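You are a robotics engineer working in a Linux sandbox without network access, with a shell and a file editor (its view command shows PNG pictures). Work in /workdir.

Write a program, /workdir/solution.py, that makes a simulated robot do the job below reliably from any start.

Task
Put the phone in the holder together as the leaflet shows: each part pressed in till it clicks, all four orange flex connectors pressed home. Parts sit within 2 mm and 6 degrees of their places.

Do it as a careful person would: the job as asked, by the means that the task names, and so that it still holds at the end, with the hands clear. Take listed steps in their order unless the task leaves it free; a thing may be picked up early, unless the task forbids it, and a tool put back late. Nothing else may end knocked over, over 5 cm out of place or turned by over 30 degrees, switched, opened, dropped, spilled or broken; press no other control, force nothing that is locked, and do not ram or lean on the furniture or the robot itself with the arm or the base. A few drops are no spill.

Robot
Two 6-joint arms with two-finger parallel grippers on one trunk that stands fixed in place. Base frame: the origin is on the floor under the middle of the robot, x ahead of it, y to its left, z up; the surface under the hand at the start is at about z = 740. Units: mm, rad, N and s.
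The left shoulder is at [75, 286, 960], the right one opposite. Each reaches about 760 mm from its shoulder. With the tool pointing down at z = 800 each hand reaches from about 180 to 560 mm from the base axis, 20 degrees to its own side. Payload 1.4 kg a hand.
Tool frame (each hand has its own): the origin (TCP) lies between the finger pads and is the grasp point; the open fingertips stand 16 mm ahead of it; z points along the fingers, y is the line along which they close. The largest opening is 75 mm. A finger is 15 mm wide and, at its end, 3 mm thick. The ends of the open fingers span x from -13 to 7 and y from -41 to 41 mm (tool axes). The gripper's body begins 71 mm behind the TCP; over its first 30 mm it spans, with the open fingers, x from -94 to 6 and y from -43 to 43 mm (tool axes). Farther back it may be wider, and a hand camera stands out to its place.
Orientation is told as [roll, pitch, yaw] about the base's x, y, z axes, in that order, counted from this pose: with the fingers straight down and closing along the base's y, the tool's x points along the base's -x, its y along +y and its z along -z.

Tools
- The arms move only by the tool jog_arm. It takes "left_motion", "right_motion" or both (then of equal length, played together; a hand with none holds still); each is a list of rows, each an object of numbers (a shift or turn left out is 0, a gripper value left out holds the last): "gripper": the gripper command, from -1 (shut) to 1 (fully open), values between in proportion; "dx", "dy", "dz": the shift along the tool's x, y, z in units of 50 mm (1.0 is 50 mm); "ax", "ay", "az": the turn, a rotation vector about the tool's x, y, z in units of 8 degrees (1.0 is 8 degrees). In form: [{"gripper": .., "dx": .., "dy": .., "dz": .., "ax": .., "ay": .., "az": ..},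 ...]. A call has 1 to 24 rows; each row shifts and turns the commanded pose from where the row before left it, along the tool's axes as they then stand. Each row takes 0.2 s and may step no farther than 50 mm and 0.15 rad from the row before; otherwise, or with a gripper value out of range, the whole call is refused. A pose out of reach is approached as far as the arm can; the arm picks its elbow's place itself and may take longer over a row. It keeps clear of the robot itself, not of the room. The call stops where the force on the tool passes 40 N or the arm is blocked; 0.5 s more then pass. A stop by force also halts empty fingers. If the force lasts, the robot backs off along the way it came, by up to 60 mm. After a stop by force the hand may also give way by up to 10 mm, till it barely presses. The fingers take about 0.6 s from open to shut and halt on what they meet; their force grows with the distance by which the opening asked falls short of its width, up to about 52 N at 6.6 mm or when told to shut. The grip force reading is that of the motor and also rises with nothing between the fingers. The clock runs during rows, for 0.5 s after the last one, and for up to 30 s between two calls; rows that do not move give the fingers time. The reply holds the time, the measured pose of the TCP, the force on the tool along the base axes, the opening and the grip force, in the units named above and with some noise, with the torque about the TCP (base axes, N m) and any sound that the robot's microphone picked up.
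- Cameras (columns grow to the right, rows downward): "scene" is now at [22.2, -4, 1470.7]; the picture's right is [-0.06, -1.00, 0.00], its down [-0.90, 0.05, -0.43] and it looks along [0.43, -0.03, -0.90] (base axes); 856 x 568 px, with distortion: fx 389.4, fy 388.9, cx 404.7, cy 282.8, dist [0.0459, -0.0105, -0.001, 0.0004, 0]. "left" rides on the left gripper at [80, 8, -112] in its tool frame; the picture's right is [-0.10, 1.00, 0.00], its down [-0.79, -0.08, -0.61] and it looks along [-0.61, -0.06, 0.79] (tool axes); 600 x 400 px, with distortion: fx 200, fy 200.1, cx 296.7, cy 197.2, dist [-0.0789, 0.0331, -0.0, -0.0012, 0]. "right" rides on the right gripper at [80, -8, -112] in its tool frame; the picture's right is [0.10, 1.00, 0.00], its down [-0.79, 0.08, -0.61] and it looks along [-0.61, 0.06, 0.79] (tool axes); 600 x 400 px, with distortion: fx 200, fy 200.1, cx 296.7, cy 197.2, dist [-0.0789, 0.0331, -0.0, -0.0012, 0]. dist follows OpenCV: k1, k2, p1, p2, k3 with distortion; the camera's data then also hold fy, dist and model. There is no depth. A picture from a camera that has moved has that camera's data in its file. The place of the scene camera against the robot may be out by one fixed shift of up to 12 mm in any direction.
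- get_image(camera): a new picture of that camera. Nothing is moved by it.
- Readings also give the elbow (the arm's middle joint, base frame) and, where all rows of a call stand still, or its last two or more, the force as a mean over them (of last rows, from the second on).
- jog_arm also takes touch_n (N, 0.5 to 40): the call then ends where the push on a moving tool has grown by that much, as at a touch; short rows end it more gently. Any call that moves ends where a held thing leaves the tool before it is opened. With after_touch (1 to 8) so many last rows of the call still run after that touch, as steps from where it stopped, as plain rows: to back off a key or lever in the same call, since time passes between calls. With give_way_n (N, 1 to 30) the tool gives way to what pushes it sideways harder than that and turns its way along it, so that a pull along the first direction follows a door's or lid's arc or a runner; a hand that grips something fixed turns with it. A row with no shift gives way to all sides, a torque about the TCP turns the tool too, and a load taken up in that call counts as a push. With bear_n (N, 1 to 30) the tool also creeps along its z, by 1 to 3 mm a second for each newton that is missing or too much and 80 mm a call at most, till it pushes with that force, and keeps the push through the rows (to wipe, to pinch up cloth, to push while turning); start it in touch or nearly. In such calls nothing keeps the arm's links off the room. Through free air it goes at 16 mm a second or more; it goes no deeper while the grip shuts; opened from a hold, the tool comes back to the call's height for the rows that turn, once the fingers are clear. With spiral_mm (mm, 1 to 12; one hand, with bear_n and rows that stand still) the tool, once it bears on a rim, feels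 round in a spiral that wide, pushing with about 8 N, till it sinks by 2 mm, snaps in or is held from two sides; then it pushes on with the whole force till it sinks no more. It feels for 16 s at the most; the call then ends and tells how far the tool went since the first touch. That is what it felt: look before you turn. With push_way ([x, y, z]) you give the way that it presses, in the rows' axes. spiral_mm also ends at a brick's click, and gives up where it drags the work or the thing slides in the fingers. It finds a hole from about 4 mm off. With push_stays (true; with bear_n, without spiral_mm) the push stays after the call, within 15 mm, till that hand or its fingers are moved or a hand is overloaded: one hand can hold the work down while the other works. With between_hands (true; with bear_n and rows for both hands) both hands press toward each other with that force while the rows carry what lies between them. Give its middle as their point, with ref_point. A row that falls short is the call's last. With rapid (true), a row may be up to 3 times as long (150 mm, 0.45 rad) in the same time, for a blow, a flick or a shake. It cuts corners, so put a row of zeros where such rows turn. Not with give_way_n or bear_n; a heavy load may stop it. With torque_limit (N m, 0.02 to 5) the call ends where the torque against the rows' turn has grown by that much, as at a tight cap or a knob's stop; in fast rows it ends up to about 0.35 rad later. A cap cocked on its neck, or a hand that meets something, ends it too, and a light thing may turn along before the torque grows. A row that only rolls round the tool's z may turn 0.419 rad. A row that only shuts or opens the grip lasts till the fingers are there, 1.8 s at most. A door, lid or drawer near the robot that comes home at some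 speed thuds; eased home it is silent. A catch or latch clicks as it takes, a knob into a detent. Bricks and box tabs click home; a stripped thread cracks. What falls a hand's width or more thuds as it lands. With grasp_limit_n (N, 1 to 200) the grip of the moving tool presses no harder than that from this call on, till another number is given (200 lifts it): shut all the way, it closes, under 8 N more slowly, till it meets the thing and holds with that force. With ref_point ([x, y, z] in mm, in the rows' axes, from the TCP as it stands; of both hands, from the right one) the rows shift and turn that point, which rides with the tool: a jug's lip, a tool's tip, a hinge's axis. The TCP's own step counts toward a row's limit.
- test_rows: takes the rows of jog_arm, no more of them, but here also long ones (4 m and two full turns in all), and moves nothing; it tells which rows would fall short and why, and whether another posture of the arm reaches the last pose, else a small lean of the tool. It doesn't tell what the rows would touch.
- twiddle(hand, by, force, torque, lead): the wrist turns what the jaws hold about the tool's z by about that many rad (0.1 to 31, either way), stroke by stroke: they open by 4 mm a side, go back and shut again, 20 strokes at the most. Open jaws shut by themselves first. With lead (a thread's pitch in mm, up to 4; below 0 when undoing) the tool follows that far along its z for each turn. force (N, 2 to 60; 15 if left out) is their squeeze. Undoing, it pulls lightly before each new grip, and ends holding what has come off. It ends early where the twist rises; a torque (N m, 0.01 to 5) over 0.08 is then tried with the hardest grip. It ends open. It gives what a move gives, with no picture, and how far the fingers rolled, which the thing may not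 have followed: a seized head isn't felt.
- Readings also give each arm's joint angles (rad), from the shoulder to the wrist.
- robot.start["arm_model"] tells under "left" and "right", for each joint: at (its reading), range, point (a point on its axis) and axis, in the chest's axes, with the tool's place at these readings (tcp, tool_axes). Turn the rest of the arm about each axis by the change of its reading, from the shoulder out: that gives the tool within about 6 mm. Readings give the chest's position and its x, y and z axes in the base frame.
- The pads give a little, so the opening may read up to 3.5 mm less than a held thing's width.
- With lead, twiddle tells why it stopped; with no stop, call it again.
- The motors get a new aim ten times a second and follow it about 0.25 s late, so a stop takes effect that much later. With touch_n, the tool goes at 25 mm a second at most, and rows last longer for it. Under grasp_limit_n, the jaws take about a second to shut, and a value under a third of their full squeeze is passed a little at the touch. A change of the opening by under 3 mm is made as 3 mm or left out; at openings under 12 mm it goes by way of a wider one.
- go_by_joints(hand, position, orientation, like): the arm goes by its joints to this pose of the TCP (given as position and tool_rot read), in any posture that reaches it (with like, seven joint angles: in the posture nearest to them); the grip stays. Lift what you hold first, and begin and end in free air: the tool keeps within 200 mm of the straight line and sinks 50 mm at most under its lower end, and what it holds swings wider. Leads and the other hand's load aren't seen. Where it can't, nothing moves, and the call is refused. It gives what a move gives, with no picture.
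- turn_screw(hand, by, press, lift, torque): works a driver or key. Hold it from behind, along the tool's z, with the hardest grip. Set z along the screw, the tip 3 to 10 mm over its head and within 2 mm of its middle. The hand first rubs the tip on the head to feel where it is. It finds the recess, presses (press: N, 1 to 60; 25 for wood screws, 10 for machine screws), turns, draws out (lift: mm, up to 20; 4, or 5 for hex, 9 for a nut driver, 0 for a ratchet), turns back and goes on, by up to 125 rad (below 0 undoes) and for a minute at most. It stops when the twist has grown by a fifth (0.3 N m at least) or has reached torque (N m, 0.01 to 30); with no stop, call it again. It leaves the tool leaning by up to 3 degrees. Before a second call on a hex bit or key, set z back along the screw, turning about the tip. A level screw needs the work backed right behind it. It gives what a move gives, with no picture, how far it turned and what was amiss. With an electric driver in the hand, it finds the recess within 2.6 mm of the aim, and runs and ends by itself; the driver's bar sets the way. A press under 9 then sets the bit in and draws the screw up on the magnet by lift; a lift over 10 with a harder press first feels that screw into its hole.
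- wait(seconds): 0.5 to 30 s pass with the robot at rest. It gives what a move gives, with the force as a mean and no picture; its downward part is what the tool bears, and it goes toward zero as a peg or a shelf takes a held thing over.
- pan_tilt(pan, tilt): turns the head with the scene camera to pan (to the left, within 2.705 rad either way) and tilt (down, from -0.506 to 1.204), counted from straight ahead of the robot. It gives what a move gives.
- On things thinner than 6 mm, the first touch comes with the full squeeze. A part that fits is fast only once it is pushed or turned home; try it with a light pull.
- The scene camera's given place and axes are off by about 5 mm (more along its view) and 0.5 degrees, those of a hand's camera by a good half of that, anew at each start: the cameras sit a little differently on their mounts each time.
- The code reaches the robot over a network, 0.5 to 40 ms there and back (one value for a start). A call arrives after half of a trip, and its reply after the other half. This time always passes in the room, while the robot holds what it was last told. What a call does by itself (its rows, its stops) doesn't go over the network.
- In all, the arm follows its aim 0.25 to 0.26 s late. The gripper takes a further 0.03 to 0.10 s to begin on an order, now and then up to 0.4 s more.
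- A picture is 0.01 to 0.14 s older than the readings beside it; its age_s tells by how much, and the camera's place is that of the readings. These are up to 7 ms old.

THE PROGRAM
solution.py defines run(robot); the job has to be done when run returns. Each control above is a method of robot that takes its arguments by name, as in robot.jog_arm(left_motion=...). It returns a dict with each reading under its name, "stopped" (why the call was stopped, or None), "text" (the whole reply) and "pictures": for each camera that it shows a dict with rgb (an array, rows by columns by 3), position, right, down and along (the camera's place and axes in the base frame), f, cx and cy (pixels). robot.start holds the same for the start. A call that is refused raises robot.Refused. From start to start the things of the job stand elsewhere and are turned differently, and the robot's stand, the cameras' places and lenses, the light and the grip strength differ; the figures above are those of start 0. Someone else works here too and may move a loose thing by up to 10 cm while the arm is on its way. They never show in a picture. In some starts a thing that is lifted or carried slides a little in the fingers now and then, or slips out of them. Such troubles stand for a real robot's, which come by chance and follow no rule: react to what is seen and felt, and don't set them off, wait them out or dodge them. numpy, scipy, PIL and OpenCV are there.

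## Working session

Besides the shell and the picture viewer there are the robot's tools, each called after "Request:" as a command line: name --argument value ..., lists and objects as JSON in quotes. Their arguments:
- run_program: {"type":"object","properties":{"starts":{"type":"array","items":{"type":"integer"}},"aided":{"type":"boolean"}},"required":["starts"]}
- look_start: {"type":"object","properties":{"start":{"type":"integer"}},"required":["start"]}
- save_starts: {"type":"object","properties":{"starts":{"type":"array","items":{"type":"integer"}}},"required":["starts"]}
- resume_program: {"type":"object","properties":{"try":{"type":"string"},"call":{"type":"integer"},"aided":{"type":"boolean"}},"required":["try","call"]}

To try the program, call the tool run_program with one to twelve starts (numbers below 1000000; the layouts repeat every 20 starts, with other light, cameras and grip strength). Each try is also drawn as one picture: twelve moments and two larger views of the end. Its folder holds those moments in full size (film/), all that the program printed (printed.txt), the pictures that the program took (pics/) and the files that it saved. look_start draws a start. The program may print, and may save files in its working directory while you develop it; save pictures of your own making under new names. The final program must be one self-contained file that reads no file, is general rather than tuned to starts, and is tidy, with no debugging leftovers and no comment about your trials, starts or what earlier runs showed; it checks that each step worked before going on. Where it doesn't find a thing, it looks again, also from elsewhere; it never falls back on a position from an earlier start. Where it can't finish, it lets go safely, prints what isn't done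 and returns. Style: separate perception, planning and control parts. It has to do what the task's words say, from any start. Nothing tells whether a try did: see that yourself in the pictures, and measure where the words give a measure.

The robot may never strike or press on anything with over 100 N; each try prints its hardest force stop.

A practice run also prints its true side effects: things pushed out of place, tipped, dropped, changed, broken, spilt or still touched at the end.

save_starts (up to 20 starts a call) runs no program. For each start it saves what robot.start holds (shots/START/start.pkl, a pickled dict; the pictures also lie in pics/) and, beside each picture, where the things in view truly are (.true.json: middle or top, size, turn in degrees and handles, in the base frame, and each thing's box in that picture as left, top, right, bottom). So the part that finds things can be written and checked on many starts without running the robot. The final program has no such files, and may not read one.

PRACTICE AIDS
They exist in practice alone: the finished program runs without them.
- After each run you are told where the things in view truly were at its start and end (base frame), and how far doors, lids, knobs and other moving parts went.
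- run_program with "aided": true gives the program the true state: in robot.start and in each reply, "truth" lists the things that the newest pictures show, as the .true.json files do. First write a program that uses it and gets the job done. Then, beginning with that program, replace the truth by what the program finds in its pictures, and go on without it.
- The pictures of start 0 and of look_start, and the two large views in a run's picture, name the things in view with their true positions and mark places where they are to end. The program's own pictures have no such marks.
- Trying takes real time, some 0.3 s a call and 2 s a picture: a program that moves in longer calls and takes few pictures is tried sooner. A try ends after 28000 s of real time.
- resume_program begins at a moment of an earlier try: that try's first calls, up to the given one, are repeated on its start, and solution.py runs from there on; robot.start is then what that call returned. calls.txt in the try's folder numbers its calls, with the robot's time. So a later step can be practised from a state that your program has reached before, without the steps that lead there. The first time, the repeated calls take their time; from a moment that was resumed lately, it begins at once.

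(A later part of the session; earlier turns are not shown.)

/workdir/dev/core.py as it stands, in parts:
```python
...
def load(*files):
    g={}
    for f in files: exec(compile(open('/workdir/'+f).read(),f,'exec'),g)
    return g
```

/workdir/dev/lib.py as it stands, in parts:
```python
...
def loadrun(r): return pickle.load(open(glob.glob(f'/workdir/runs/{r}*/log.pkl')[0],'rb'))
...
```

```bash
cd /workdir && cat src/g_plan.py src/h_job.py dev/xbase.py dev/e11.py dev/lib.py dev/s1.py
```

```text
# ---------------------------------------------------------------------------
# Planning
# ---------------------------------------------------------------------------

LEANS = (0.0, 0.15, 0.3, 0.45, 0.6, -0.15, -0.3, -0.45, -0.6)
CATCH = 1.2           # a part rests this far above its seat till it is pressed
FINGER_GAP = 0.3
HAND_CORNERS = np.array([(x, y, z) for x, z in ((-94, -71), (-60, -40), (-4.5, 16), (95, -95), (6, 16))
                         for y in (-45, 45)], float)

Grasp = namedtuple("Grasp", "hold width opening cost")
Transfer = namedtuple("Transfer", "arm grasp target cost")


class Relief:
    """The height of everything known, on a grid over the workplace, widened by a margin."""

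    SCALE, CORNER, SIZE = 2.0, np.array([-260.0, -440.0]), (1760, 920)

    def __init__(self, bodies, margin=1.0):
        quads = np.concatenate([apply(body.pose, body.mesh.quads[body.mesh.normals @ body.pose[2, :3] > 1e-6])
                                for body in bodies])
        tops, outlines = quads[:, :, 2].max(1), np.int32((quads[:, :, :2] - self.CORNER) * self.SCALE * 16)
        heights = np.zeros(self.SIZE, np.float32)
        for k in np.argsort(tops):
            cv2.fillConvexPoly(heights, outlines[k], float(tops[k]), cv2.LINE_8, 4)
        size = 2 * round(margin * self.SCALE) + 1
        self.heights = cv2.dilate(heights, cv2.getStructuringElement(cv2.MORPH_ELLIPSE, (size, size)))

    def under(self, points):
        cells = np.rint((points[..., :2] - self.CORNER) * self.SCALE).astype(int)
        return self.heights[cells[..., 1].clip(0, self.SIZE[0] - 1), cells[..., 0].clip(0, self.SIZE[1] - 1)]

    def rise_needed(self, points):
        """How far the points must go up to be clear of everything."""
        return float((self.under(points) - points[:, 2]).max())


@functools.lru_cache(maxsize=None)
def finger_points(narrow, wide):
    """Points on the undersides of both fingers between two openings (tool axes)."""
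    profile = np.array([(6, -9.6, 7.7), (6, TIP, 2.6), (-4.5, TIP, 2.6), (-18.9, 1.8, 6), (-30, -11, 9)])
    points = []
    for start, end in zip(profile, profile[1:]):
        for x, z, thickness in np.linspace(start, end, 9):
            for y in np.linspace(narrow / 2, wide / 2 + thickness, math.ceil((wide - narrow) / 2 + thickness)):
                points += [(x, y, z), (x, -y, z)]
    return np.array(points)


def release_opening(width):
    return max(width + 4, 13.0)


def strain(arm, tool):
    """A cost for bringing the arm to this pose; infinite where it cannot or must not go."""
    hand = apply(tool, HAND_CORNERS)
    if (hand[:, 0] > MAT_END + LEAFLET_SLOPE * hand[:, 2]).any():
        return math.inf
    joints, miss = arm.joints_for(tool, Calibration.MIDDLE)
    room = np.minimum(joints - arm.kinematics.limits[0], arm.kinematics.limits[1] - joints)
    if miss > 0.1 or room.min() < 0.08 or joints[2] < 0.6:
        return math.inf
    return 4 * max(0.0, 0.95 - joints[2]) + 4 * max(0.0, 0.25 - room.min()) + 0.5 * max(0.0, joints[0] - 0.7)


def grasp_frame(part, turn, lean, slide, height):
    """The tool's pose in a part's frame: pads centred slide ahead, lowest corner at height."""
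    axes = rotation((0, 0, turn)) @ rotation((0, -lean, 0)) @ TOOL_DOWN
    corner = np.array([6.0 if lean >= 0 else -4.5, 0, TIP])
    wedge = min(10.5, (part.flank - max(height, 0)) / max(math.tan(abs(lean)), 1e-3))
    ahead = slide - math.copysign(0.47 * wedge, lean)
    return pose((ahead * math.cos(turn), ahead * math.sin(turn), height) - axes @ corner, axes)


def grasps(part, at, relief):
    """The ways to grip a part that lies at this pose without touching anything else."""
    sides = 12 if part.turns > 4 else 4
    for turn in np.arange(sides) * 2 * math.pi / sides:
        along, width = part.size[:2] if abs(math.cos(turn)) > 0.5 else part.size[1::-1]
        reach = 0.0 if part.turns > 4 else along / 2
        for lean, share in itertools.product(LEANS if width < 65 else (), (0, -0.3, 0.3, -0.6, 0.6)):
            if share and (not reach or abs(share) * reach > 8):
                continue
            for room in (9.0, 6.0, 4.0):
                opening, wanted = max(width + room, 13.0), min(part.flank - 2.4, 1.5)
                tool = at @ grasp_frame(part, turn, lean, share * reach, wanted)
                rise = max(0.0, relief.rise_needed(apply(tool, finger_points(width, opening)))) / at[2, 2]
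                if wanted + rise <= max(part.flank - 1.8, 0.01):
                    hold = inverse(grasp_frame(part, turn, lean, share * reach, wanted + rise))
                    cost = (2.5 * abs(lean) + 0.5 * (lean < 0) + 1.2 * abs(share) + 0.25 * (9 - room)
                            + 6 * abs(tool[2, 1]) + 3 * max(0.0, 0.85 + tool[2, 2]))
                    yield Grasp(hold, width, opening, cost)
                    break


def release_pose(target, hold, width, relief):
    """The tool's pose for letting go over target, and how far the part then drops."""
    tool = target @ inverse(hold)
    drop = max(0.0, relief.rise_needed(apply(tool, finger_points(width, release_opening(width)))) + FINGER_GAP)
    return raised(tool, drop), drop


def best_transfer(arms, at, options, targets, relief, favoured=None, bound=math.inf):
    """The cheapest way to take a part from at to one of the targets [(pose, cost)], or None."""
    candidates = []
    for grasp, (target, extra) in itertools.product(options, targets):
        release, drop = release_pose(target, grasp.hold, grasp.width, relief)
        turned = abs(yaw_of(release @ pose(axes=TOOL_DOWN)))
        if turned < 2.6:
            cost = grasp.cost + extra + 0.5 * drop + 0.5 * turned
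            candidates += [(cost + 0.6 * (arm is not favoured), arm, grasp, target, release) for arm in arms]
    best, known = None, {}
    for cost, arm, grasp, target, release in sorted(candidates, key=lambda candidate: candidate[0]):
        if cost >= bound:
            break
        for tool in (at @ inverse(grasp.hold), release):
            key = (arm.side, tool[:3, :3].round(2).tobytes(), tool is release, target[:2, 3].tobytes())
            if cost < bound:
                cost += known[key] if key in known else known.setdefault(key, strain(arm, tool))
        if cost < bound:
            best, bound = Transfer(arm, grasp, target, cost), cost
    return best


def seat_targets(part, at):
    """The poses from which the part can be pressed home; the least turn from at costs nothing."""
    period, seat = 2 * math.pi / part.turns, raised(part.seat, CATCH)
    nearest = round(wrapped(yaw_of(at) - yaw_of(seat)) / period)
    return [(seat @ flat_pose(0, 0, 0, (nearest + k) * period), OTHER_WAY_ROUND * (k > 0 and part.turns <= 4))
            for k in range(part.turns)]


OTHER_WAY_ROUND = 3.0
MAT_END, LEAFLET_SLOPE = 90.0, 0.65


def resting_places(world, part):
    """Free places where the part can be put down between two grips."""
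    relief = Relief(world.bodies(part), margin=3.0)
    radius = np.linalg.norm(part.size[:2]) / 2
    if part.flank < 1.5:
        spots = [(x, y, POST, 0.0) for x, y, _, a, b in POSTS if min(a, b) > 0.45 * min(part.size[:2])]
        radius += 4
    else:
        spots = [(x, y, 0.0, 0.0) for x in (-72 - radius, -110 - radius) for y in (0, -60, 60)]
        radius += 10
    disc_points = np.array([(r * math.cos(a), r * math.sin(a), 0) for r in np.linspace(0, radius, 12)
                            for a in np.linspace(0, 2 * math.pi, 60)])
    return [flat_pose(*spot) for spot in spots if relief.rise_needed(disc_points + spot[:3]) < 0.1]


def plan_transfer(world, arms, part, favoured):
    """How to bring a part to its seat, or else to a place from which it can be brought there."""
    relief = Relief(world.bodies(part))
    options = list(grasps(part, part.pose, relief))
    best = best_transfer(arms, part.pose, options, seat_targets(part, part.pose), relief, favoured)
    if best and best.cost < RELAY_COST + 2:
        return best, relief
    for place in resting_places(world, part):
        for turn in (0.0, 0.6, -0.6, 1.57, -1.57):
            rest = place @ flat_pose(0, 0, 0, turn)
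            bound = (best.cost if best else math.inf) - RELAY_COST
            first = best_transfer(arms, part.pose, options, [(raised(rest, 0.3), 0.0)], relief, favoured, bound)
            if first:
                second = best_transfer(arms, rest, list(grasps(part, rest, relief)), seat_targets(part, rest),
                                       relief, first.arm, bound - first.cost)
                if second:
                    best = first._replace(cost=first.cost + second.cost + RELAY_COST)
                    break
    if best is None:
        raise Trouble(f"no way was found to grip the {part.name} and bring it to its seat")
    return best, relief


RELAY_COST = 5.0


def pressing_pose(spot, yaw, lean):
    """The tool with the lowest part of its shut fingers on spot."""
    contact = 0.75 if lean == 0 else 5.5 if lean > 0 else -4.0
    return tool_pose(spot, yaw, lean) @ pose((-contact, 0, 0))


def plan_press(arms, spot, relief, favoured, yaws=(0.0, 1.57, -1.57)):
    """The arm and the pose with which to press on spot."""
    best = (math.inf, None, None)
    for arm, yaw, lean in itertools.product(arms, yaws, LEANS):
        tool = pressing_pose(spot, yaw, lean)
        cost = 2.5 * abs(lean) + 0.5 * (lean < 0) + 0.2 * abs(yaw)
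        cost += 0.5 * np.linalg.norm(twist_between(arm.tool, tool)[3:]) if arm is favoured else 3.0
        cost += 3 * max(0.0, relief.rise_needed(apply(tool, finger_points(-SHUT_OVERLAP, -SHUT_OVERLAP))))
        if cost < best[0]:
            cost += strain(arm, tool)
            if cost < best[0]:
                best = (cost, arm, tool)
    if best[1] is None:
        raise Trouble(f"no hand can press at {np.round(spot)}")
    return best[1:]
# ---------------------------------------------------------------------------
# Control: the job
# ---------------------------------------------------------------------------

HOVER, CARRY = 14.0, 44.0
GRIP_FORCE = 15.0
PRESS_FORCES = (16.0, 24.0, 32.0)


class Job:
    def __init__(self, robot):
        self.robot, self.world = robot, World()
        self.arms = [Arm(robot, side) for side in ("left", "right")]
        self.active = None

    # -- getting about ------------------------------------------------------

    def park(self, arm):
        """Take a hand up and back to its own side."""
        side = 1 if arm.side == "left" else -1
        rest = arm.calibration.to_workplace @ tool_pose((240, 340 * side, TABLE + 190))
        arm.move(raised(arm.tool, max(0.0, 80 - tip_of(arm.tool)[2])), rest, rest=0)

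    def use(self, arm):
        if self.active and self.active is not arm:
            self.park(self.active)
        self.active = arm

    def go(self, arm, goal, **options):
        """Approach a pose from wherever the hand is, crossing over at carrying height."""
        self.use(arm)
        here, via = arm.tool, []
        twist = twist_between(here, goal)
        if np.linalg.norm(twist[:2]) > 12 or np.linalg.norm(twist[3:]) > 0.25:
            start, end = (raised(p, max(0.0, CARRY - tip_of(p)[2])) for p in (here, raised(goal, RUN_UP_LENGTH)))
            turns = [yaw_of(p @ pose(axes=TOOL_DOWN)) for p in (start, end)]
            via = [start, start, end, end]
            if abs(turns[0] - turns[1]) > 2.5:
                via.insert(2, tool_pose((tip_of(start) + tip_of(end)) / 2, np.mean(turns)))
            if tip_of(start)[2] > CARRY + 40:
                via.insert(-2, raised(end, 40))
        return arm.approach(goal, via, **options)

    def look(self, arm):
        return look(arm, self.world)

    # -- getting to know the hands --------------------------------------------

    def calibrate(self, arm):
        """Find a hand's camera on the hand, the hand in the workplace, and its fingertips' height."""
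        self.use(arm)
        side = 1 if arm.side == "left" else -1
        arm.move(tool_pose((-70, 50 * side, 120), lean=0.1), rest=2, opening=75)
        view = snapshot(arm)
        fit_mount(arm, [view], [])
        look(arm, self.world, view)
        spot = np.array([-135.0, 30 * side, 0.0])
        arm.approach(tool_pose(spot + 55 * UP))
        views = [self.look(arm)]
        arm.grip(16)
        arm.play([{}])
        views.append(self.look(arm))
        fit_mount(arm, views, self.world.bodies())
        arm.grip(0, grasp_limit_n=GRIP_FORCE)
        spot[0] = -100
        arm.approach(tool_pose(spot + 20 * UP))
        self.look(arm)
        arm.approach(tool_pose(spot + 2 * UP))
        arm.push_on(7)
        self.look(arm)
        error = apply(arm.tool, [(6, 0, TIP), (-4.5, 0, TIP)])[:, 2].min()
        self.note("touch", arm.side, error, arm.force, twist_between(arm.given_mount, arm.mount) * LEVER, arm.blur)
        sight = (0, 0, TIP) - arm.mount[:3, 3]
        remount(arm, shifted(arm.mount, -sight * error / sight[2]))
        arm.leave()

    # -- parts ------------------------------------------------------------------

    def fit_in(self, part):
        """Bring a part to its seat and press it home, starting over from wherever it gets to."""
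        for _ in range(6):
            try:
                if part.pose is None:
                    self.search(part)
                if not self.on_seat(part):
                    self.transfer(part)
                if part.pose is not None and self.on_seat(part):
                    self.press_home(part)
                if part.done:
                    return
            except Trouble as trouble:
                self.note("trouble", part.name, trouble)

    def on_seat(self, part):
        off = inverse(part.seat) @ part.pose
        return np.linalg.norm(off[:2, 3]) < 4

    def transfer(self, part):
        for _ in range(3):
            (arm, grasp, target, _), relief = plan_transfer(self.world, self.arms, part, self.active)
            hover = raised(part.pose @ inverse(grasp.hold), HOVER)
            self.go(arm, hover, opening=max(grasp.opening, 26))
            before = part.pose
            view = self.look(arm)
            self.inspect(part, view)
            self.note("found", part.name, twist_between(before, part.pose) * (1, 1, 1, 57, 57, 57))
            if np.linalg.norm(twist_between(before, part.pose) * (1, 1, 1, 20, 20, 20)) < 5:
                break
        start, part.pose = part.pose, part.pose
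        if grasp.opening < 26:
            arm.grip(grasp.opening)
        error = arm.approach(start @ inverse(grasp.hold), tolerance=1.0, tries=3)
        hold = inverse(arm.tool) @ start
        hold[1, 3] = 0
        hold[:3, :3] = grasp.hold[:3, :3]
        arm.grip(0, grasp_limit_n=GRIP_FORCE)
        arm.play([{}])
        self.note("grip", arm.side, error, arm.opening, grasp.width, tip_of(inverse(hold)), tip_of(inverse(grasp.hold)))
        arm.leave()
        if abs(arm.opening - grasp.width) > 2.5:
            arm.grip(grasp.opening)
            raise Trouble("missed")
        part.pose = None
        release, drop = release_pose(target, hold, grasp.width, relief)
        self.go(arm, raised(release, 8), stride=30)
        view = snapshot(arm)
        part.pose = arm.tool @ hold
        look(arm, self.world, view)
        part.pose = arm.tool @ hold
        self.note("carried", arm.opening, view.surprise * LEVER, drop)
        error = arm.approach(release, tolerance=0.6)
        part.pose = arm.tool @ hold
        self.note("release", error, arm.force, arm.sounds)
        arm.grip(release_opening(grasp.width))
        arm.leave()
        arm.approach(raised(release, HOVER))
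        if grasp.width < 26:
            arm.grip(30)
        before = part.pose = flat_pose(*part.pose[:2, 3], target[2, 3], yaw_of(part.pose))
        fit_part(self.world, part, [self.look(arm)])
        self.note("put", twist_between(target, before) * (1, 1, 1, 57, 57, 57), twist_between(target, part.pose) * (1, 1, 1, 57, 57, 57), part.name)

    def inspect(self, part, view):
        fit_part(self.world, part, [view])

    def press(self, arm):
        """Press straight down with growing force till something snaps."""
        arm.sounds.clear()
        depth = 0.0
        for force in PRESS_FORCES:
            while arm.force[2] < force - 2 and depth < 24 and not arm.sounds:
                step = float(np.clip((force - arm.force[2]) / 3, 1.5, 5))
                arm.push_on(step)
                depth += step
        self.note("pressed", depth, arm.force, arm.sounds)
        arm.leave()
        return bool(arm.sounds)

    def press_home(self, part):
        top = apply(part.pose, (0, 0, part.size[2] if part.flank > 1.5 else part.flank + 1.2))
        arm, tool = plan_press(self.arms, top, Relief(self.world.bodies(part)), self.active)
        self.use(arm)
        arm.grip(0)
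        self.go(arm, raised(tool, 1.5), tolerance=1.2, tries=2)
        part.done = self.press(arm)
        arm.approach(raised(tool, HOVER))
        arm.grip(40)
        part.pose = flat_pose(*part.pose[:2, 3], part.seat[2, 3], yaw_of(part.pose))
        fit_part(self.world, part, [self.look(arm)])
        self.note("seated", twist_between(part.seat, part.pose) * (1, 1, 1, 57, 57, 57), part.name)
        part.done = True

    # -- connectors ---------------------------------------------------------------

    def plug_in(self, flap):
        hinge = flap.hinge
        relief = Relief([self.world.fixed])
        arm, tool = plan_press(self.arms, apply(hinge, (0, PLUG_AT, 0)), relief, self.active, (0.0,))
        along = hinge[:3, 1]
        behind = shifted(tool, -along * (PLUG_AT + 11) + 5 * UP)
        self.use(arm)
        arm.grip(0)
        self.go(arm, raised(behind, HOVER))
        self.look(arm)
        arm.approach(behind, tolerance=1.0, tries=2)
        arm.move(shifted(behind, along * 11), stride=5)
        self.look(arm)
        arm.move(raised(tool, 3.5), stride=3)
        self.look(arm)
        self.note("swept", tip_of(arm.tool) - tip_of(tool), arm.force, flap.name)
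        arm.way_out = [arm.command]
        self.press(arm)
        arm.move(raised(arm.tool, HOVER + 5), stride=8)
        arm.grip(40)
        flap.angle, flap.done = 0.0, True
        self.look(arm)
        self.note("plugged", flap.name)

    def assemble(self):
        connectors = list(self.world.connectors.values())
        for part in self.world.parts.values():
            if part.name == "pouch battery":
                for flap in connectors[:3]:
                    self.plug_in(flap)
            self.fit_in(part)
            if part.name == "pouch battery":
                self.plug_in(connectors[3])
        self.park(self.active)
import pickle
LOG=[]; PICS=[]
LAYOUTS=[(376,0),(526,100),(376,0),(376,100),(476,-50),(426,100),(376,150),(426,50),(376,100),(376,-50),(476,0),(476,100),(376,100),(476,50),(426,100),(476,50),(476,0),(426,50),(476,-50),(476,0)]
def f1(a,n=1):
    if isinstance(a,(np.ndarray,float,np.floating)): return str(np.round(np.asarray(a,float),n).tolist()).replace(', ',' ').replace('.0 ',' ').replace('-0 ','0 ')
    return str(a)
class Spy:
    """dev wrapper: records calls"""
    def __init__(s,r): s.r=r; s.start=r.start; s.Refused=r.Refused; s.truth={t['name']:t for t in r.start.get('truth',[])}; s.clock=0
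    def __getattr__(s,n):
        def call(**kw):
            out=getattr(s.r,n)(**kw)
            for t in out.get('truth') or []: s.truth[t['name']]=t
            s.clock=out.get('clock',s.clock)
            LOG.append((n,kw,{k:v for k,v in out.items() if k!='pictures'}))
            if n=='get_image': s.pic=out['pictures'][kw['camera']]
            else:
                extra=[l for l in out['text'].split('\n') if not l.startswith(('clock','left_','right_','chest','head','truth','left joints','right joints','heard'))]
                if extra: print('   >>',' | '.join(extra)[:300])
            return out
        return call
def truth_pose(robot,name,origin):
    t=robot.truth[name]; return flat_pose(t['centre'][0]-origin[0],t['centre'][1]-origin[1],t['foot_top_z'][0]-740+('cover' in name),math.radians(t['yaw']+90))
_look=look
def look(arm,world,view=None):
    v=_look(arm,world,view)
    PICS.append(dict(call=len(LOG),side=arm.side,pic=arm.robot.pic,camera=v.camera,mount=arm.mount,opening=v.opening,blur=arm.blur,joints=arm.joints,surprise=v.surprise,parts={n:p.pose for n,p in world.parts.items()},flaps={n:c.angle for n,c in world.connectors.items()},truth=dict(arm.robot.truth)))
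    return v
def note(self,tag,*a):
    s=''
    if a and isinstance(a[-1],str) and a[-1] in self.robot.truth:
        t=self.robot.truth[a[-1]]; s=f"| T {t['centre'][0]-self.origin[0]:.0f} {t['centre'][1]-self.origin[1]:.0f} z{t.get('foot_top_z')} y{t.get('yaw',-90)+90} t{t.get('tilt')} {t.get('now','')}"
    print(f'{self.robot.clock:.0f} c{len(LOG)} p{len(PICS)}',tag,*map(f1,a),s)
Job.note=note
def aided_start(job):
    robot=job.robot
    for a in job.arms: job.park(a)
    robot.get_image(camera='scene'); c=robot.truth['phone frame']['centre']; O=job.origin=(c[0],c[1])
    for a in job.arms: a.calibration=Calibration(a.kinematics,pose((*O,TABLE)))
    for n,p in job.world.parts.items():
        if n in robot.truth: p.pose=truth_pose(robot,n,O)
def search(self,part):
    self.park(self.active); self.robot.get_image(camera='scene'); part.pose=truth_pose(self.robot,part.name,self.origin)
def inspect(self,part,view):
    T=truth_pose(self.robot,part.name,self.origin)
    if np.linalg.norm(T[:3,3]-part.pose[:3,3])>3: part.pose=T; print('MOVED')
    fit_part(self.world,part,[view])
Job.search=search; Job.inspect=inspect
def run(robot):
    robot=Spy(robot)
    try:
        job=Job(robot); aided_start(job)
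        for a in job.arms[::-1]: job.calibrate(a)
        job.assemble()
    finally:
        pickle.dump((LOG,PICS),open('log.pkl','wb'))
import sys,pickle,time,glob,json,os
sys.path.insert(0,'/workdir/dev')
SRC=['a_head','a_model','a_place','b_render','c_align','d_arm']
for _f in SRC+sorted(os.path.basename(p)[:-3] for p in glob.glob('/workdir/src/[e-z]_*.py')):
    exec(compile(open(f'/workdir/src/{_f}.py').read(),f'/workdir/src/{_f}.py','exec'))
np.set_printoptions(linewidth=200,suppress=True)
def show(ims,path='/tmp/a.png',s=2,cols=1):
    H=max(p.shape[0] for p in ims); W=max(p.shape[1] for p in ims)
    ims=[np.pad(p,((0,H+1-p.shape[0]),(0,W+1-p.shape[1]),(0,0))) for p in ims]
    ims+=[ims[0]*0]*(-len(ims)%cols)
    im=np.vstack([np.hstack(ims[i:i+cols]) for i in range(0,len(ims),cols)])
    cv2.imwrite(path,cv2.resize(np.uint8(np.clip(im,0,255))[...,::-1],None,fx=s,fy=s,interpolation=cv2.INTER_CUBIC))
def rnd(x,n=1):
    if isinstance(x,(list,tuple,np.ndarray)): return [rnd(a,n) for a in x]
    return x if isinstance(x,str) else (round(float(x),n) if round(float(x),n)%1 else int(round(float(x))))
def loadrun(r): return pickle.load(open(glob.glob(f'/workdir/runs/{r}*/log.pkl')[0],'rb'))
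def view_of(P):
    v=View(*straighten(P['pic'],USABLE_ROWS,P['blur']),P['camera'],finger_faces(P['opening'],P['mount'])); v.opening=P['opening']; return v
def world_of(P):
    W=World()
    for n,a in P.get('flaps',{}).items(): W.connectors[n].angle=a
    for n,p in P['parts'].items(): W.parts[n].pose=p
    return W
def ortho(views,P,half,px,power=8):
    xs=np.arange(half[0],-half[0],-px); ys=np.arange(half[1],-half[1],-px); X,Y=np.meshgrid(xs,ys,indexing='ij')
    pts=apply(P,np.dstack([X,Y,0*X])); acc=0;Wt=1e-30
    for v in views:
        d=v.camera[:3,3]-P[:3,3]; dist=np.linalg.norm(d)
        if (inverse(v.camera)@P)[2,3]<20: continue
        uv=np.float32(v.pixels(pts)); ok=cv2.remap(v.clear_of_fingers(1),uv[...,0],uv[...,1],cv2.INTER_LINEAR)>0.99
        w=ok*(100/dist*(d[2]/dist)**1.5)**power; acc=acc+w[...,None]*cv2.remap(v.image,uv[...,0],uv[...,1],cv2.INTER_CUBIC); Wt=Wt+w
    return acc/Wt[...,None]
def tick(im,half,px,step=5,gamma=1):
    im=np.uint8(255*(np.clip(im,0,255)/255)**gamma).copy(); h,w=im.shape[:2]
    for k in range(-int(half[0]),int(half[0])+1):
        v=int(round((half[0]-k)/px)); cv2.line(im,(0,v),(10 if k%step==0 else 4,v),(255,0,0) if k==0 else (255,255,0) if k%10==0 else (0,0,0))
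    for k in range(-int(half[1]),int(half[1])+1):
        u=int(round((half[1]-k)/px)); cv2.line(im,(u,0),(u,10 if k%step==0 else 4),(255,0,0) if k==0 else (255,255,0) if k%10==0 else (0,0,0))
    return im
from lib import *
LOG,PICS=loadrun(sys.argv[1]); ims=[]
idx=eval('np.r_['+sys.argv[2]+']'); h=int(sys.argv[3]) if len(sys.argv)>3 else 28; cols=int(sys.argv[4]) if len(sys.argv)>4 else 6
both=len(sys.argv)<=5
for i in idx:
    P=PICS[i]; v=view_of(P); W=world_of(P); c=int(v.lens.project(apply(inverse(P['mount']),(0,0,16)))[0]); win=(c-h,min(160,224-h)-h,c+h,min(160,224-h)+h)
    a=np.clip(v.seen(win),0,255); a=255*(a/255)**0.7
    ims.append(np.vstack([a,v.drawn(win,W.bodies())[0]]) if both else a)
show(ims,s=1500/cols/(2*h),cols=cols)
```

View /workdir/start0/pics/000_scene.png

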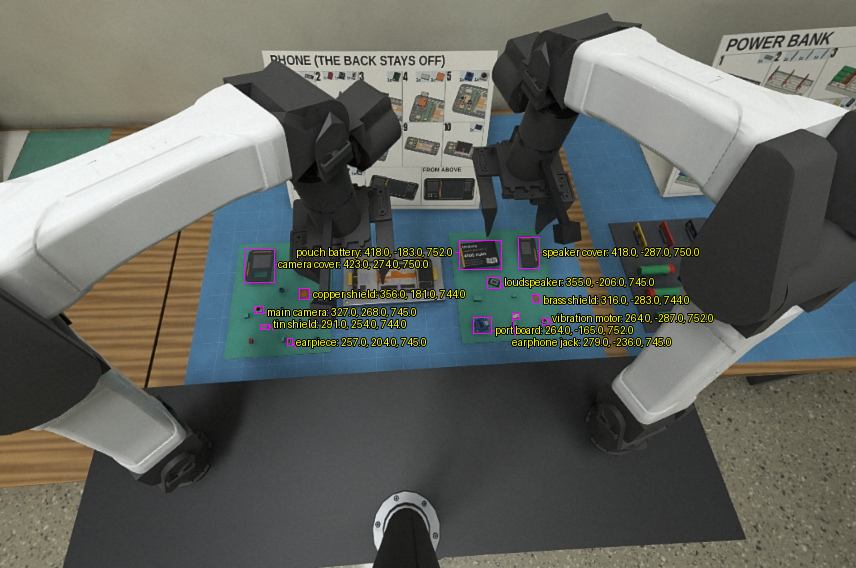

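```bash
cd /workdir && ls runs/013_start5 runs/013_start5/film && cat runs/013_start5/printed.txt | cut -c1-220
```

```text
runs/013_start5:
calls.txt
film
film.png
log.pkl
pics
printed.txt
solution.py

runs/013_start5/film:
00_0s.png
01_35s.png
02_59s.png
03_93s.png
04_133s.png
05_193s.png
06_241s.png
07_331s.png
08_460s.png
09_601s.png
10_667s.png
11_740s.png
19 c16 p5 touch right 1.1 [-4.2 -5.7 11.0] [2.3 0.7 -0.3 0.9 -1.1 0.9] 0.8 
36 c30 p10 touch left 1.4 [-0.8 3 16.0] [0.8 1 0.6 -0.1 -0.2 -0.2] 0.8 
41 c32 p11 found light sensor [0.3 0 0 0 0 -1.6] 
46 c36 p11 grip left [0.1 -0.5 0.6] 5.5 6.0 [1.2 0 1.2] [1.1 0 0.6] 
51 c38 p12 carried 5.6 [-0.4 -1.3 -0.9 0.5 0.4 0.3] 0.7 
55 c40 p12 release [-0.1 -0.3 0.1] [-0.9 1.8 3.4] [] 
60 c44 p13 put [-0.1 -0.3 0 0 0 -0.1] [0.2 0.2 0 0 0 -0.2] light sensor | T -19 76 z[758.0, 762.0] y0.0 t0 
67 c48 p13 pressed 4.2 [0.6 1 8.3] ['snap'] 
70 c51 p14 seated [0.1 0.2 0 0 0 -0.6] light sensor | T -19 76 z[757.0, 760.0] y0.0 t0 
76 c55 p15 found selfie camera [0.3 0.2 0 0 0 3.3] 
84 c60 p15 grip left [0.5 -0.2 0.3] 5.5 6.0 [1.5 0 0.5] [1.1 0 0.2] 
88 c62 p16 carried 5.5 [-0.8 -1 -0.7 -0.4 -0.4 0.3] 1.3 
92 c64 p16 release [-0.2 0.3 0.4] [0.6 1.5 0.8] ['snap'] 
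96 c68 p17 put [-0.2 0.3 0 0 0 0.0] [-0.2 0.3 0 0 0 -0.6] selfie camera | T 0 76 z[758.0, 761.0] y1.0 t0 
103 c73 p17 pressed 9.8 [-3.1 1.5 13.6] ['snap'] 
106 c76 p18 seated [0 0.3 0 0 0 -1.5] selfie camera | T 0 76 z[757.0, 760.0] y1.0 t0 
110 c78 p19 found earpiece [0.3 -0.1 0 0 0 0.9] 
115 c82 p19 grip left [-0.2 -0.2 0.8] 5.9 6.0 [-3.1 0 2.4] [-2.9 0 1.6] 
120 c84 p20 carried 5.9 [-1.1 -0.9 -0.3 -0.5 -0.3 -0.0] 0.3 
121 c85 p20 release [-0.4 0.1 0.4] [1.1 -1 2.6] ['snap'] 
126 c89 p21 put [-0.4 0.1 0 0 0 0.2] [0.5 0 0 0 0 -0.9] earpiece | T 21 76 z[758.0, 762.0] y0.0 t0 
135 c95 p21 pressed 10.0 [5 -0.7 13.8] ['snap'] 
138 c98 p22 seated [0.1 0.1 0 0 0 -0.7] earpiece | T 20 76 z[757.0, 760.0] y0.0 t0 
143 c100 p23 found logic board [-0.1 0.1 0 0 0 0.1] 
152 c105 p23 grip left [-1.4 0.8 -0.6] 57.5 58.0 [0 -0.4 -1.8] [0 -1.1 -1.2] 
156 c107 p24 carried 57.5 [-0.7 0.5 -1.5 -0.5 0.8 0.0] 3.2 
157 c108 p24 release [-0.1 -0.3 -0.1] [-2 2.2 3.2] ['snap'] 
161 c111 p25 put [-0.1 -0.3 0 0 0 -0.0] [-0.2 0.3 0 0 0 0.1] logic board | T 0 52 z[758.0, 760.0] y0.0 t0 
173 c119 p25 pressed 14.8 [0.3 -2.2 19.2] ['snap'] 
177 c122 p26 seated [-0.1 0.3 0 0 0 0.1] logic board | T 0 52 z[757.0, 759.0] y0.0 t0 
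182 c124 p27 found tin shield [-0.1 -0.3 0 0 0 -0.4] 
189 c129 p27 grip left [-0.2 0.2 0.2] 15.3 16.0 [0.9 0 0.2] [1.1 0 -0.0] 
193 c131 p28 carried 15.3 [-0.5 -0.1 -0.1 -0.4 -0.4 0.2] 0.1 
196 c133 p28 release [-0.2 0.1 0.3] [-2 1.5 3.0] ['snap'] 
201 c137 p29 put [-0.2 0.1 0 0 0 -0.1] [0.2 0.4 0 0 0 0.8] tin shield | T 22 59 z[760.0, 762.0] y0.0 t0 
209 c143 p29 pressed 10.1 [-2.3 2.3 11.6] ['snap'] 
213 c146 p30 seated [-0.4 0.1 0 0 0 0.2] tin shield | T 21 59 z[758.0, 761.0] y0.0 t0 
216 c148 p31 found copper shield [0.4 -0.3 0 0 0 -0.2] 
220 c151 p31 grip left [-0.4 0.4 0.1] 17.2 18.0 [0.6 0 0.1] [1.1 0 -0.0] 
224 c153 p32 carried 17.2 [0.1 0 -0.3 -0.1 0.4 0.0] 0.2 
233 c157 p32 release [0.6 0.7 -0.1] [-2.9 1.6 1.9] ['snap'] 
237 c161 p33 put [0.6 0.7 0 0 0 -0.0] [0 -0.4 0 0 0 0.1] copper shield | T 1 57 z[760.0, 762.0] y1.0 t0 
244 c166 p33 pressed 8.8 [-4.3 2.1 11.9] ['snap'] 
247 c169 p34 seated [0.2 -0.2 0 0 0 1.1] copper shield | T 1 58 z[758.0, 761.0] y1.0 t0 
254 c173 p35 found wide-angle camera [0.3 -0.5 0 0 0 -1.4] 
261 c178 p35 grip left [0.4 -0.1 0.6] 7.5 8.0 [2.7 0 1.5] [2.3 0 0.9] 
265 c180 p36 carried 7.5 [0.4 -0.1 0.2 -0.6 0.4 0.1] 0.0 
273 c184 p36 release [0.9 1.1 0.4] [0.7 0.1 2.3] ['snap'] 
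278 c188 p37 put [0.9 1.1 0 0 0 0.4] [0 -0.1 0 0 0 3.8] wide-angle camera | T -22 43 z[760.0, 763.0] y7.0 t0 
286 c194 p37 pressed 9.5 [4.5 -0.2 14.0] ['snap'] 
290 c197 p38 seated [0.3 -0.3 0 0 0 6.1] wide-angle camera | T -22 43 z[758.0, 762.0] y7.0 t0 
294 c199 p39 found main camera [0 -0.4 0 0 0 0.6] 
298 c203 p39 grip left [-0.9 -0.3 0.4] 11.1 12.0 [0.2 0 1.6] [1.1 0 1.2] 
303 c205 p40 carried 11.1 [1.1 0.3 0.5 -1 1.1 -0.2] 0.0 
307 c207 p40 release [0.3 0.2 -0.3] [-1.6 1.9 2.6] ['snap'] 
311 c211 p41 put [0.3 0.2 0 0 0 0.0] [-0.7 -0.2 0 0 0 0.2] main camera | T -21 62 z[760.0, 763.0] y0.0 t0 
319 c216 p41 pressed 7.6 [-0.2 0.7 10.0] ['snap'] 
322 c219 p42 seated [-0.3 -0.2 0 0 0 -0.0] main camera | T -21 62 z[758.0, 762.0] y0.0 t0 
327 c221 p43 found port board [-0.3 0.1 0 0 0 -0.3] 
335 c226 p43 grip left [-0.6 2.5 0.2] 25.2 26.0 [0 1.5 0.2] [0 -1.1 0.0] 
339 c228 p44 carried 25.2 [1 0 -0.3 -0.9 0.2 -0.2] 0.2 
347 c232 p44 release [-3.9 2.3 0.0] [1.7 -1 5.3] ['snap'] 
350 c235 p45 put [-3.9 2.3 0 0 0 0.1] [-4.2 1.4 0 0 0 0.6] port board | T -4 -64 z[759.0, 763.0] y0.0 t0 
350 c235 p45 trouble port board no way was found to grip the port board and bring it to its seat 
350 c235 p45 trouble port board no way was found to grip the port board and bring it to its seat 
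350 c235 p45 trouble port board no way was found to grip the port board and bring it to its seat 
350 c235 p45 trouble port board no way was found to grip the port board and bring it to its seat 
350 c235 p45 trouble port board no way was found to grip the port board and bring it to its seat 
358 c238 p46 found brass shield [-0.3 0.1 0 0 0 0.3] 
   >> stopped in row 1 (right hand): the held thing left the tool; the commanded pose is now the measured one
365 c242 p46 trouble brass shield the right arm stopped: stopped in row 1 (right hand): the held thing left the tool; the commanded pose is now the measured one 
367 c244 p47 found brass shield [2.7 -0.3 0 0 0 1.3] 
376 c250 p47 grip right [-0.1 -0.4 -0.4] 8.1 9.0 [0.8 0 0.4] [1 0 0.9] 
381 c252 p48 carried 8.1 [0 0 0.1 -0.2 1 0.5] 2.0 
383 c253 p48 release [-0.2 -0.1 0.3] [2.4 1.8 3.9] [] 
387 c257 p49 put [-0.2 -0.1 0 0 0 0.0] [2 -0.1 0 0 0 3.1] brass shield | T -3 -64 z[761.0, 765.0] y2.0 t7 
396 c263 p49 pressed 10.7 [3.2 0.9 10.9] ['snap'] 
400 c266 p50 seated [0.9 -1.3 0 0 0 -1.5] brass shield | T -3 -66 z[759.0, 762.0] y-2.0 t5 
405 c268 p51 found vibration motor [0.5 1.2 0 0 0 0.4] 
410 c272 p51 grip right [0.2 0.2 -0.7] 9.6 9.8 [1.2 2.1 1.6] [1 1.8 2.4] 
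415 c274 p52 carried 8.8 [-1.1 0 0.7 0.1 1 0.3] 1.5 
423 c278 p52 release [0.3 -0.2 0.0] [-0.4 -0.9 2.3] ['snap'] 
427 c282 p53 put [0.3 -0.2 0 0 0 0.2] [0.7 -0.3 0 0 0 2.8] vibration motor | T 28 -58 z[758.0, 761.0] y-57.0 t0 
442 c295 p53 pressed 25.3 [-4.8 -4.4 28.3] [] 
445 c298 p54 seated [2 0.3 0 0 0 -55.1] vibration motor | T 28 -58 z[758.0, 761.0] y-53.0 t0 
449 c300 p55 found earphone jack [0 0.4 0 0 0 -0.8] 
454 c304 p55 grip right [0.4 -0.5 0.3] 11.1 12.0 [2.2 0 3.6] [1.9 0 3.3] 
459 c306 p56 carried 11.1 [-0.4 -0.7 0.6 0.3 0.7 0.4] 0.0 
463 c308 p56 release [-0.2 0.1 0.1] [-4.8 -4.4 3.6] [] 
467 c312 p57 put [-0.2 0.1 0 0 0 0.1] [0 0 0 0 0 0.4] earphone jack | T 22 -72 z[758.0, 762.0] y0.0 t0 
472 c315 p57 pressed 4.4 [2.8 3.3 5.8] ['snap'] 
476 c318 p58 seated [0 0.3 0 0 0 -0.5] earphone jack | T 22 -72 z[757.0, 761.0] y0.0 t0 
479 c320 p59 found loudspeaker [0.4 0.2 0 0 0 0.5] 
483 c323 p59 grip right [0.4 0.4 0.2] 22.2 23.0 [1.2 0 2.3] [1 0 2.1] 
488 c325 p60 carried 22.2 [0.1 0.1 0.5 0.3 0.8 0.4] 0.5 
489 c326 p60 release [-0.2 0.2 -0.4] [-5.7 -4.3 1.5] ['snap'] 
495 c330 p61 put [-0.2 0.2 0 0 0 0.2] [0.1 -0.4 0 0 0 -0.4] loudspeaker | T -25 -65 z[758.0, 762.0] y0.0 t0 
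504 c336 p61 pressed 10.6 [-5.6 -7.4 9.3] ['snap'] 
508 c339 p62 seated [0.2 -0.3 0 0 0 -0.5] loudspeaker | T -25 -65 z[757.0, 761.0] y0.0 t0 
519 c347 p65 swept [1.7 -4.1 3.6] [-6.2 -11.4 1.5] display connector | T 5 27 zNone y0 tNone 120.0
528 c358 p65 pressed 26.7 [-9.8 -6.2 26.3] [] 
531 c361 p66 plugged display connector | T 5 27 zNone y0 tNone 120.0
544 c370 p69 swept [1.9 -7.6 0.8] [3.9 5.8 0.3] fingerprint connector | T -10 28 zNone y0 tNone 120.0
552 c380 p69 pressed 26.3 [-9.1 -7.1 26.3] [] 
555 c383 p70 plugged fingerprint connector | T -10 28 zNone y0 tNone 120.0
568 c392 p73 swept [0.2 8.6 -0.2] [4.7 9.6 -3.8] port connector | T 0 -45 zNone y0 tNone 120.1
575 c400 p73 pressed 24.1 [-5.4 -0.7 21.1] [] 
577 c403 p74 plugged port connector | T 0 -45 zNone y0 tNone 120.1
582 c405 p75 found pouch battery [0.1 0 0 0 0 0.2] 
591 c410 p75 grip right [1.7 0.3 1.1] 57.2 58.0 [0 2.4 5.2] [0 2 4.1] 
595 c412 p76 carried 57.2 [-2.1 0 0.8 -0.3 -0.6 0.4] 0.0 
597 c413 p76 release [-0.2 -0.2 0.3] [-5.7 -7 0.9] [] 
601 c416 p77 put [-0.2 -0.2 0 0 0 -0.0] [0.1 -1.5 0 0 0 -0.1] pouch battery | T 0 -9 z[758.0, 763.0] y0.0 t0 
614 c425 p77 pressed 18.0 [-4.4 -6.3 20.0] ['snap'] 
618 c428 p78 seated [0.1 -1.6 0 0 0 -1.0] pouch battery | T 0 -8 z[757.0, 762.0] y0.0 t0 
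636 c438 p81 swept [1.2 -0.8 4.0] [4.6 -3.4 -1.7] battery connector 
643 c446 p81 pressed 25.2 [0.8 1.2 26.0] [] 
645 c449 p82 plugged battery connector 
652 c452 p83 found speaker cover [-3.2 0.2 0 0 0 -0.4] 
660 c457 p83 grip right [0.6 0.7 -0.4] 33.4 34.0 [3.4 0 -0.9] [2.8 0 -0.5] 
665 c459 p84 carried 33.4 [-0.1 0.7 0 -0.6 -0.4 0.2] 1.7 
673 c463 p84 release [0.2 0.3 -0.5] [7.1 5.3 4.3] ['snap'] 
677 c466 p85 put [0.2 0.2 0 0 0 0.2] [-2.7 -0.2 0 0 0 -1.1] speaker cover | T -10 -65 z[759.0, 768.0] y-2.0 t5 
690 c478 p85 pressed 24.6 [1.6 -2.2 23.5] [] 
693 c481 p86 seated [-1.5 -0.3 0 0 0 -1.0] speaker cover | T -10 -65 z[759.0, 766.0] y-1.0 t4 
700 c484 p87 found camera cover [-0.3 -0.2 0 0 0 0.1] 
705 c487 p87 grip left [0 0.1 1.3] 51.0 52.0 [2.8 0 0.8] [2.8 0 -0.5] 
709 c489 p88 carried 51.0 [0.2 -0.1 0.5 -0.4 -0.1 0.2] 0.0 
717 c493 p88 release [-1 -0.3 0.1] [-0.8 0.7 3.8] [] 
721 c496 p89 put [-1 -0.3 0 0 0 0.1] [-0.5 0.3 0 0 0 -1.0] camera cover | T 0 56 z[760.0, 766.0] y-1.0 t3 
734 c505 p89 pressed 15.1 [0.5 0.8 20.6] ['snap'] 
737 c508 p90 seated [-0.5 0.5 0 0 0 -0.7] camera cover | T 0 57 z[760.0, 762.0] y-1.0 t0 
```

```bash
cd /workdir/dev && cat > q.py <<'E'
from lib import *
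LOG,PICS=loadrun('013_start5')
print([(i+1,o.get('heard')) for i,(n,k,o) in enumerate(LOG) if o.get('heard')])
for i in (62,63,64,65,69,73,81,89):
    T=PICS[i]['truth']
    print(i,[(n[:8],t.get('now'),t['centre']) for n,t in T.items() if 'connector' in n])
print([t for n,t in PICS[89]['truth'].items() if 'connector' in n][0])
print(LOG[360][2]['text'][:1500])
E
python q.py; python s1.py 013_start5 "62:74,77:82,88" 36 6 x
```

```text
[(48, 'snap'), (73, 'snap'), (95, 'snap'), (119, 'snap'), (143, 'snap'), (166, 'snap'), (194, 'snap'), (216, 'snap'), (263, 'snap'), (315, 'snap'), (336, 'snap'), (425, 'snap'), (505, 'snap')]
62 [('display ', 120.0, [431.0, 127.0, 765.0]), ('fingerpr', 120.0, [416.0, 128.0, 765.0]), ('pouch ba', 95.0, [491.0, -51.0, 760.0]), ('port con', 120.1, [426.0, 55.0, 766.0])]
63 [('display ', 120.0, [431.0, 127.0, 765.0]), ('fingerpr', 120.0, [416.0, 128.0, 765.0]), ('pouch ba', 95.0, [491.0, -51.0, 760.0]), ('port con', 120.1, [426.0, 55.0, 766.0])]
64 [('display ', 120.0, [431.0, 127.0, 765.0]), ('fingerpr', 120.0, [416.0, 128.0, 765.0]), ('pouch ba', 95.0, [491.0, -51.0, 760.0]), ('port con', 120.1, [426.0, 55.0, 766.0])]
65 [('display ', 120.0, [431.0, 127.0, 765.0]), ('fingerpr', 120.0, [416.0, 128.0, 765.0]), ('pouch ba', 95.0, [491.0, -51.0, 760.0]), ('port con', 120.1, [426.0, 55.0, 766.0])]
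69 [('display ', 120.0, [431.0, 127.0, 765.0]), ('fingerpr', 120.0, [416.0, 128.0, 765.0]), ('pouch ba', 95.0, [491.0, -51.0, 760.0]), ('port con', 120.1, [426.0, 55.0, 766.0])]
73 [('display ', 120.0, [431.0, 127.0, 765.0]), ('fingerpr', 120.0, [416.0, 128.0, 765.0]), ('pouch ba', 95.0, [491.0, -51.0, 760.0]), ('port con', 120.1, [426.0, 55.0, 766.0])]
81 [('display ', -0.0, [431.0, 138.0, 760.0]), ('fingerpr', 120.0, [416.0, 128.0, 765.0]), ('pouch ba', 95.0, [448.0, 129.0, 768.0]), ('port con', 37.1, [426.0, 46.0, 764.0])]
89 [('display ', -0.0, [431.0, 138.0, 760.0]), ('fingerpr', 120.0, [416.0, 128.0, 765.0]), ('pouch ba', 95.0, [448.0, 129.0, 768.0]), ('port con', 37.1, [426.0, 46.0, 764.0])]
{'name': 'display connector', 'centre': [431.0, 138.0, 760.0], 'handles': [[431.0, 140.0, 760.0]], 'moves': 'turns', 'axis': [1.0, 0.0, 0.0], 'pivot': [431.0, 131.0, 760.0], 'now': -0.0, 'shut_open': [0.0, 125.0]}
taken
```

View /tmp/a.png

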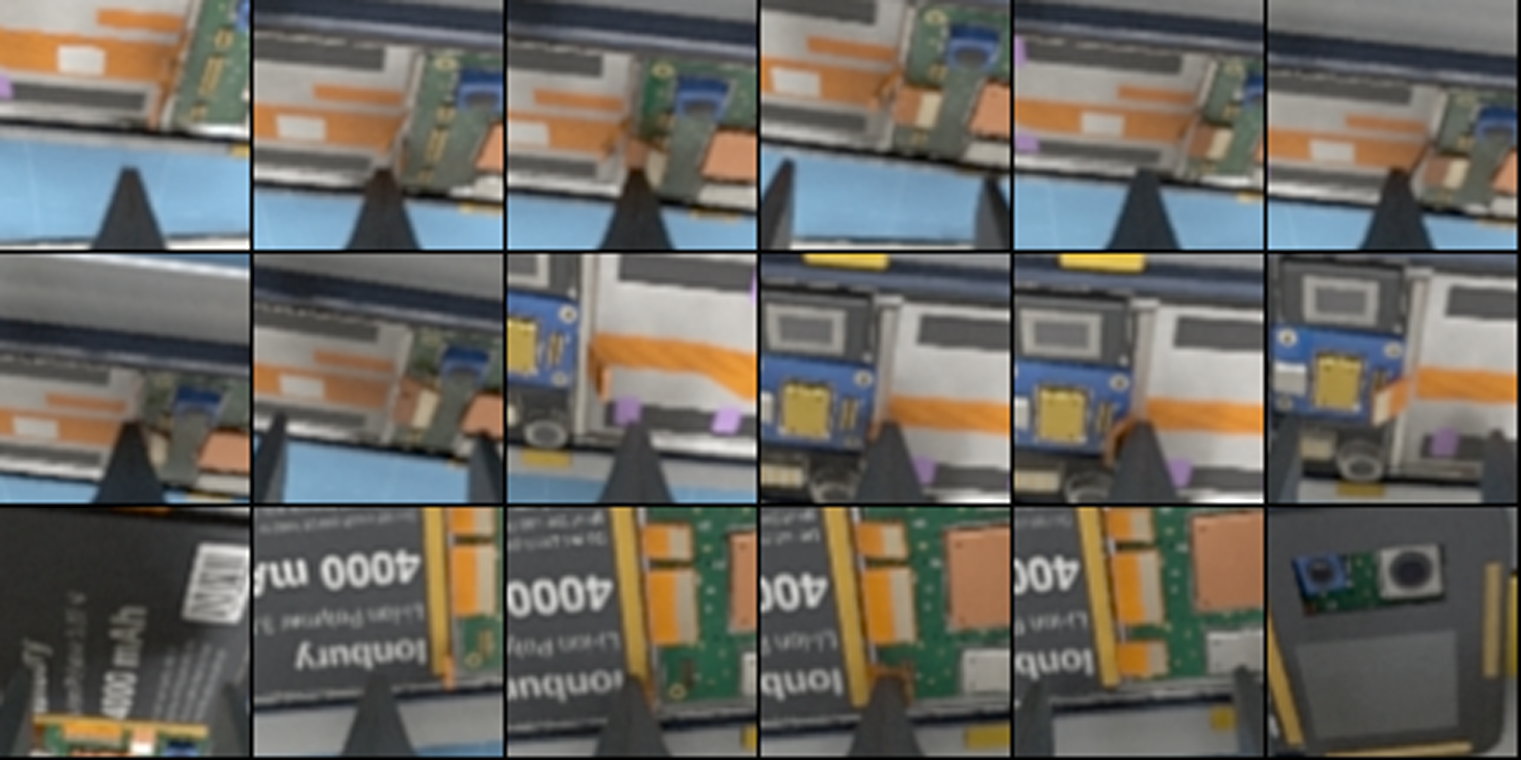

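```bash
cd /workdir/dev && cat > q.py <<'E'
from lib import *
LOG,PICS=loadrun('013_start5')
for i,(n,k,o) in enumerate(LOG):
    if n=='get_image' and i>330:
        T=o.get('truth') or []
        print(i+1,len(T),[(t['name'][:8],t.get('now')) for t in T if 'connector' in t['name']])
print([t['name'] for t in LOG[360][2]['truth']])
print(LOG[360][2]['truth'][:3])
E
python q.py; cat ../shots/0/pics/000_scene.true.json | python -c "
import json,sys
d=json.load(sys.stdin); print(d.keys()); print([t['name'] for t in d['things']]); print([t for t in d['things'] if 'conn' in t['name'] or 'phone' in t['name'] or 'holder' in t['name']])"
```

```text
339 16 []
342 16 []
345 16 []
347 16 []
361 16 []
364 16 []
368 16 []
370 16 []
383 16 []
386 16 []
390 16 []
392 16 []
403 16 []
405 16 [('pouch ba', 95.0), ('port con', 37.1)]
412 16 [('port con', 37.1), ('pouch ba', 95.0)]
416 16 [('port con', 37.1)]
428 16 [('port con', 37.1)]
432 16 []
436 16 []
438 16 []
449 16 []
452 16 []
459 16 []
466 16 []
481 16 []
484 16 []
489 16 []
496 16 []
508 16 []
['selfie camera', 'earpiece', 'light sensor', 'logic board', 'copper shield', 'tin shield', 'main camera', 'wide-angle camera', 'port board', 'brass shield', 'vibration motor', 'loudspeaker', 'earphone jack', 'pouch battery', 'camera cover', 'speaker cover']
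[{'name': 'selfie camera', 'centre': [426.0, 176.0, 759.0], 'size': [6.0, 6.0, 3.0], 'yaw': -89.0, 'tilt': 0, 'foot_top_z': [757.0, 760.0]}, {'name': 'earpiece', 'centre': [446.0, 176.0, 759.0], 'size': [6.0, 13.0, 3.0], 'yaw': -90.0, 'tilt': 0, 'foot_top_z': [757.0, 760.0]}, {'name': 'light sensor', 'centre': [407.0, 176.0, 759.0], 'size': [6.0, 9.0, 3.0], 'yaw': -90.0, 'tilt': 0, 'foot_top_z': [757.0, 760.0]}]
dict_keys(['time_s', 'things'])
['earpiece', 'light sensor', 'logic board', 'copper shield', 'tin shield', 'main camera', 'wide-angle camera', 'port board', 'brass shield', 'vibration motor', 'loudspeaker', 'earphone jack', 'pouch battery', 'camera cover', 'speaker cover', 'port connector']
[{'name': 'earphone jack', 'centre': [279.0, -236.0, 745.0], 'size': [12.0, 6.0, 4.0], 'yaw': -69.0, 'tilt': 0, 'foot_top_z': [743.0, 747.0], 'box': [512, 313, 519, 319]}, {'name': 'port connector', 'centre': [376.0, -45.0, 766.0], 'handles': [[376.0, -44.0, 767.0]], 'moves': 'turns', 'axis': [-1.0, 0.0, 0.0], 'pivot': [376.0, -49.0, 760.0], 'now': 120.0, 'shut_open': [0.0, 125.0]}]
```

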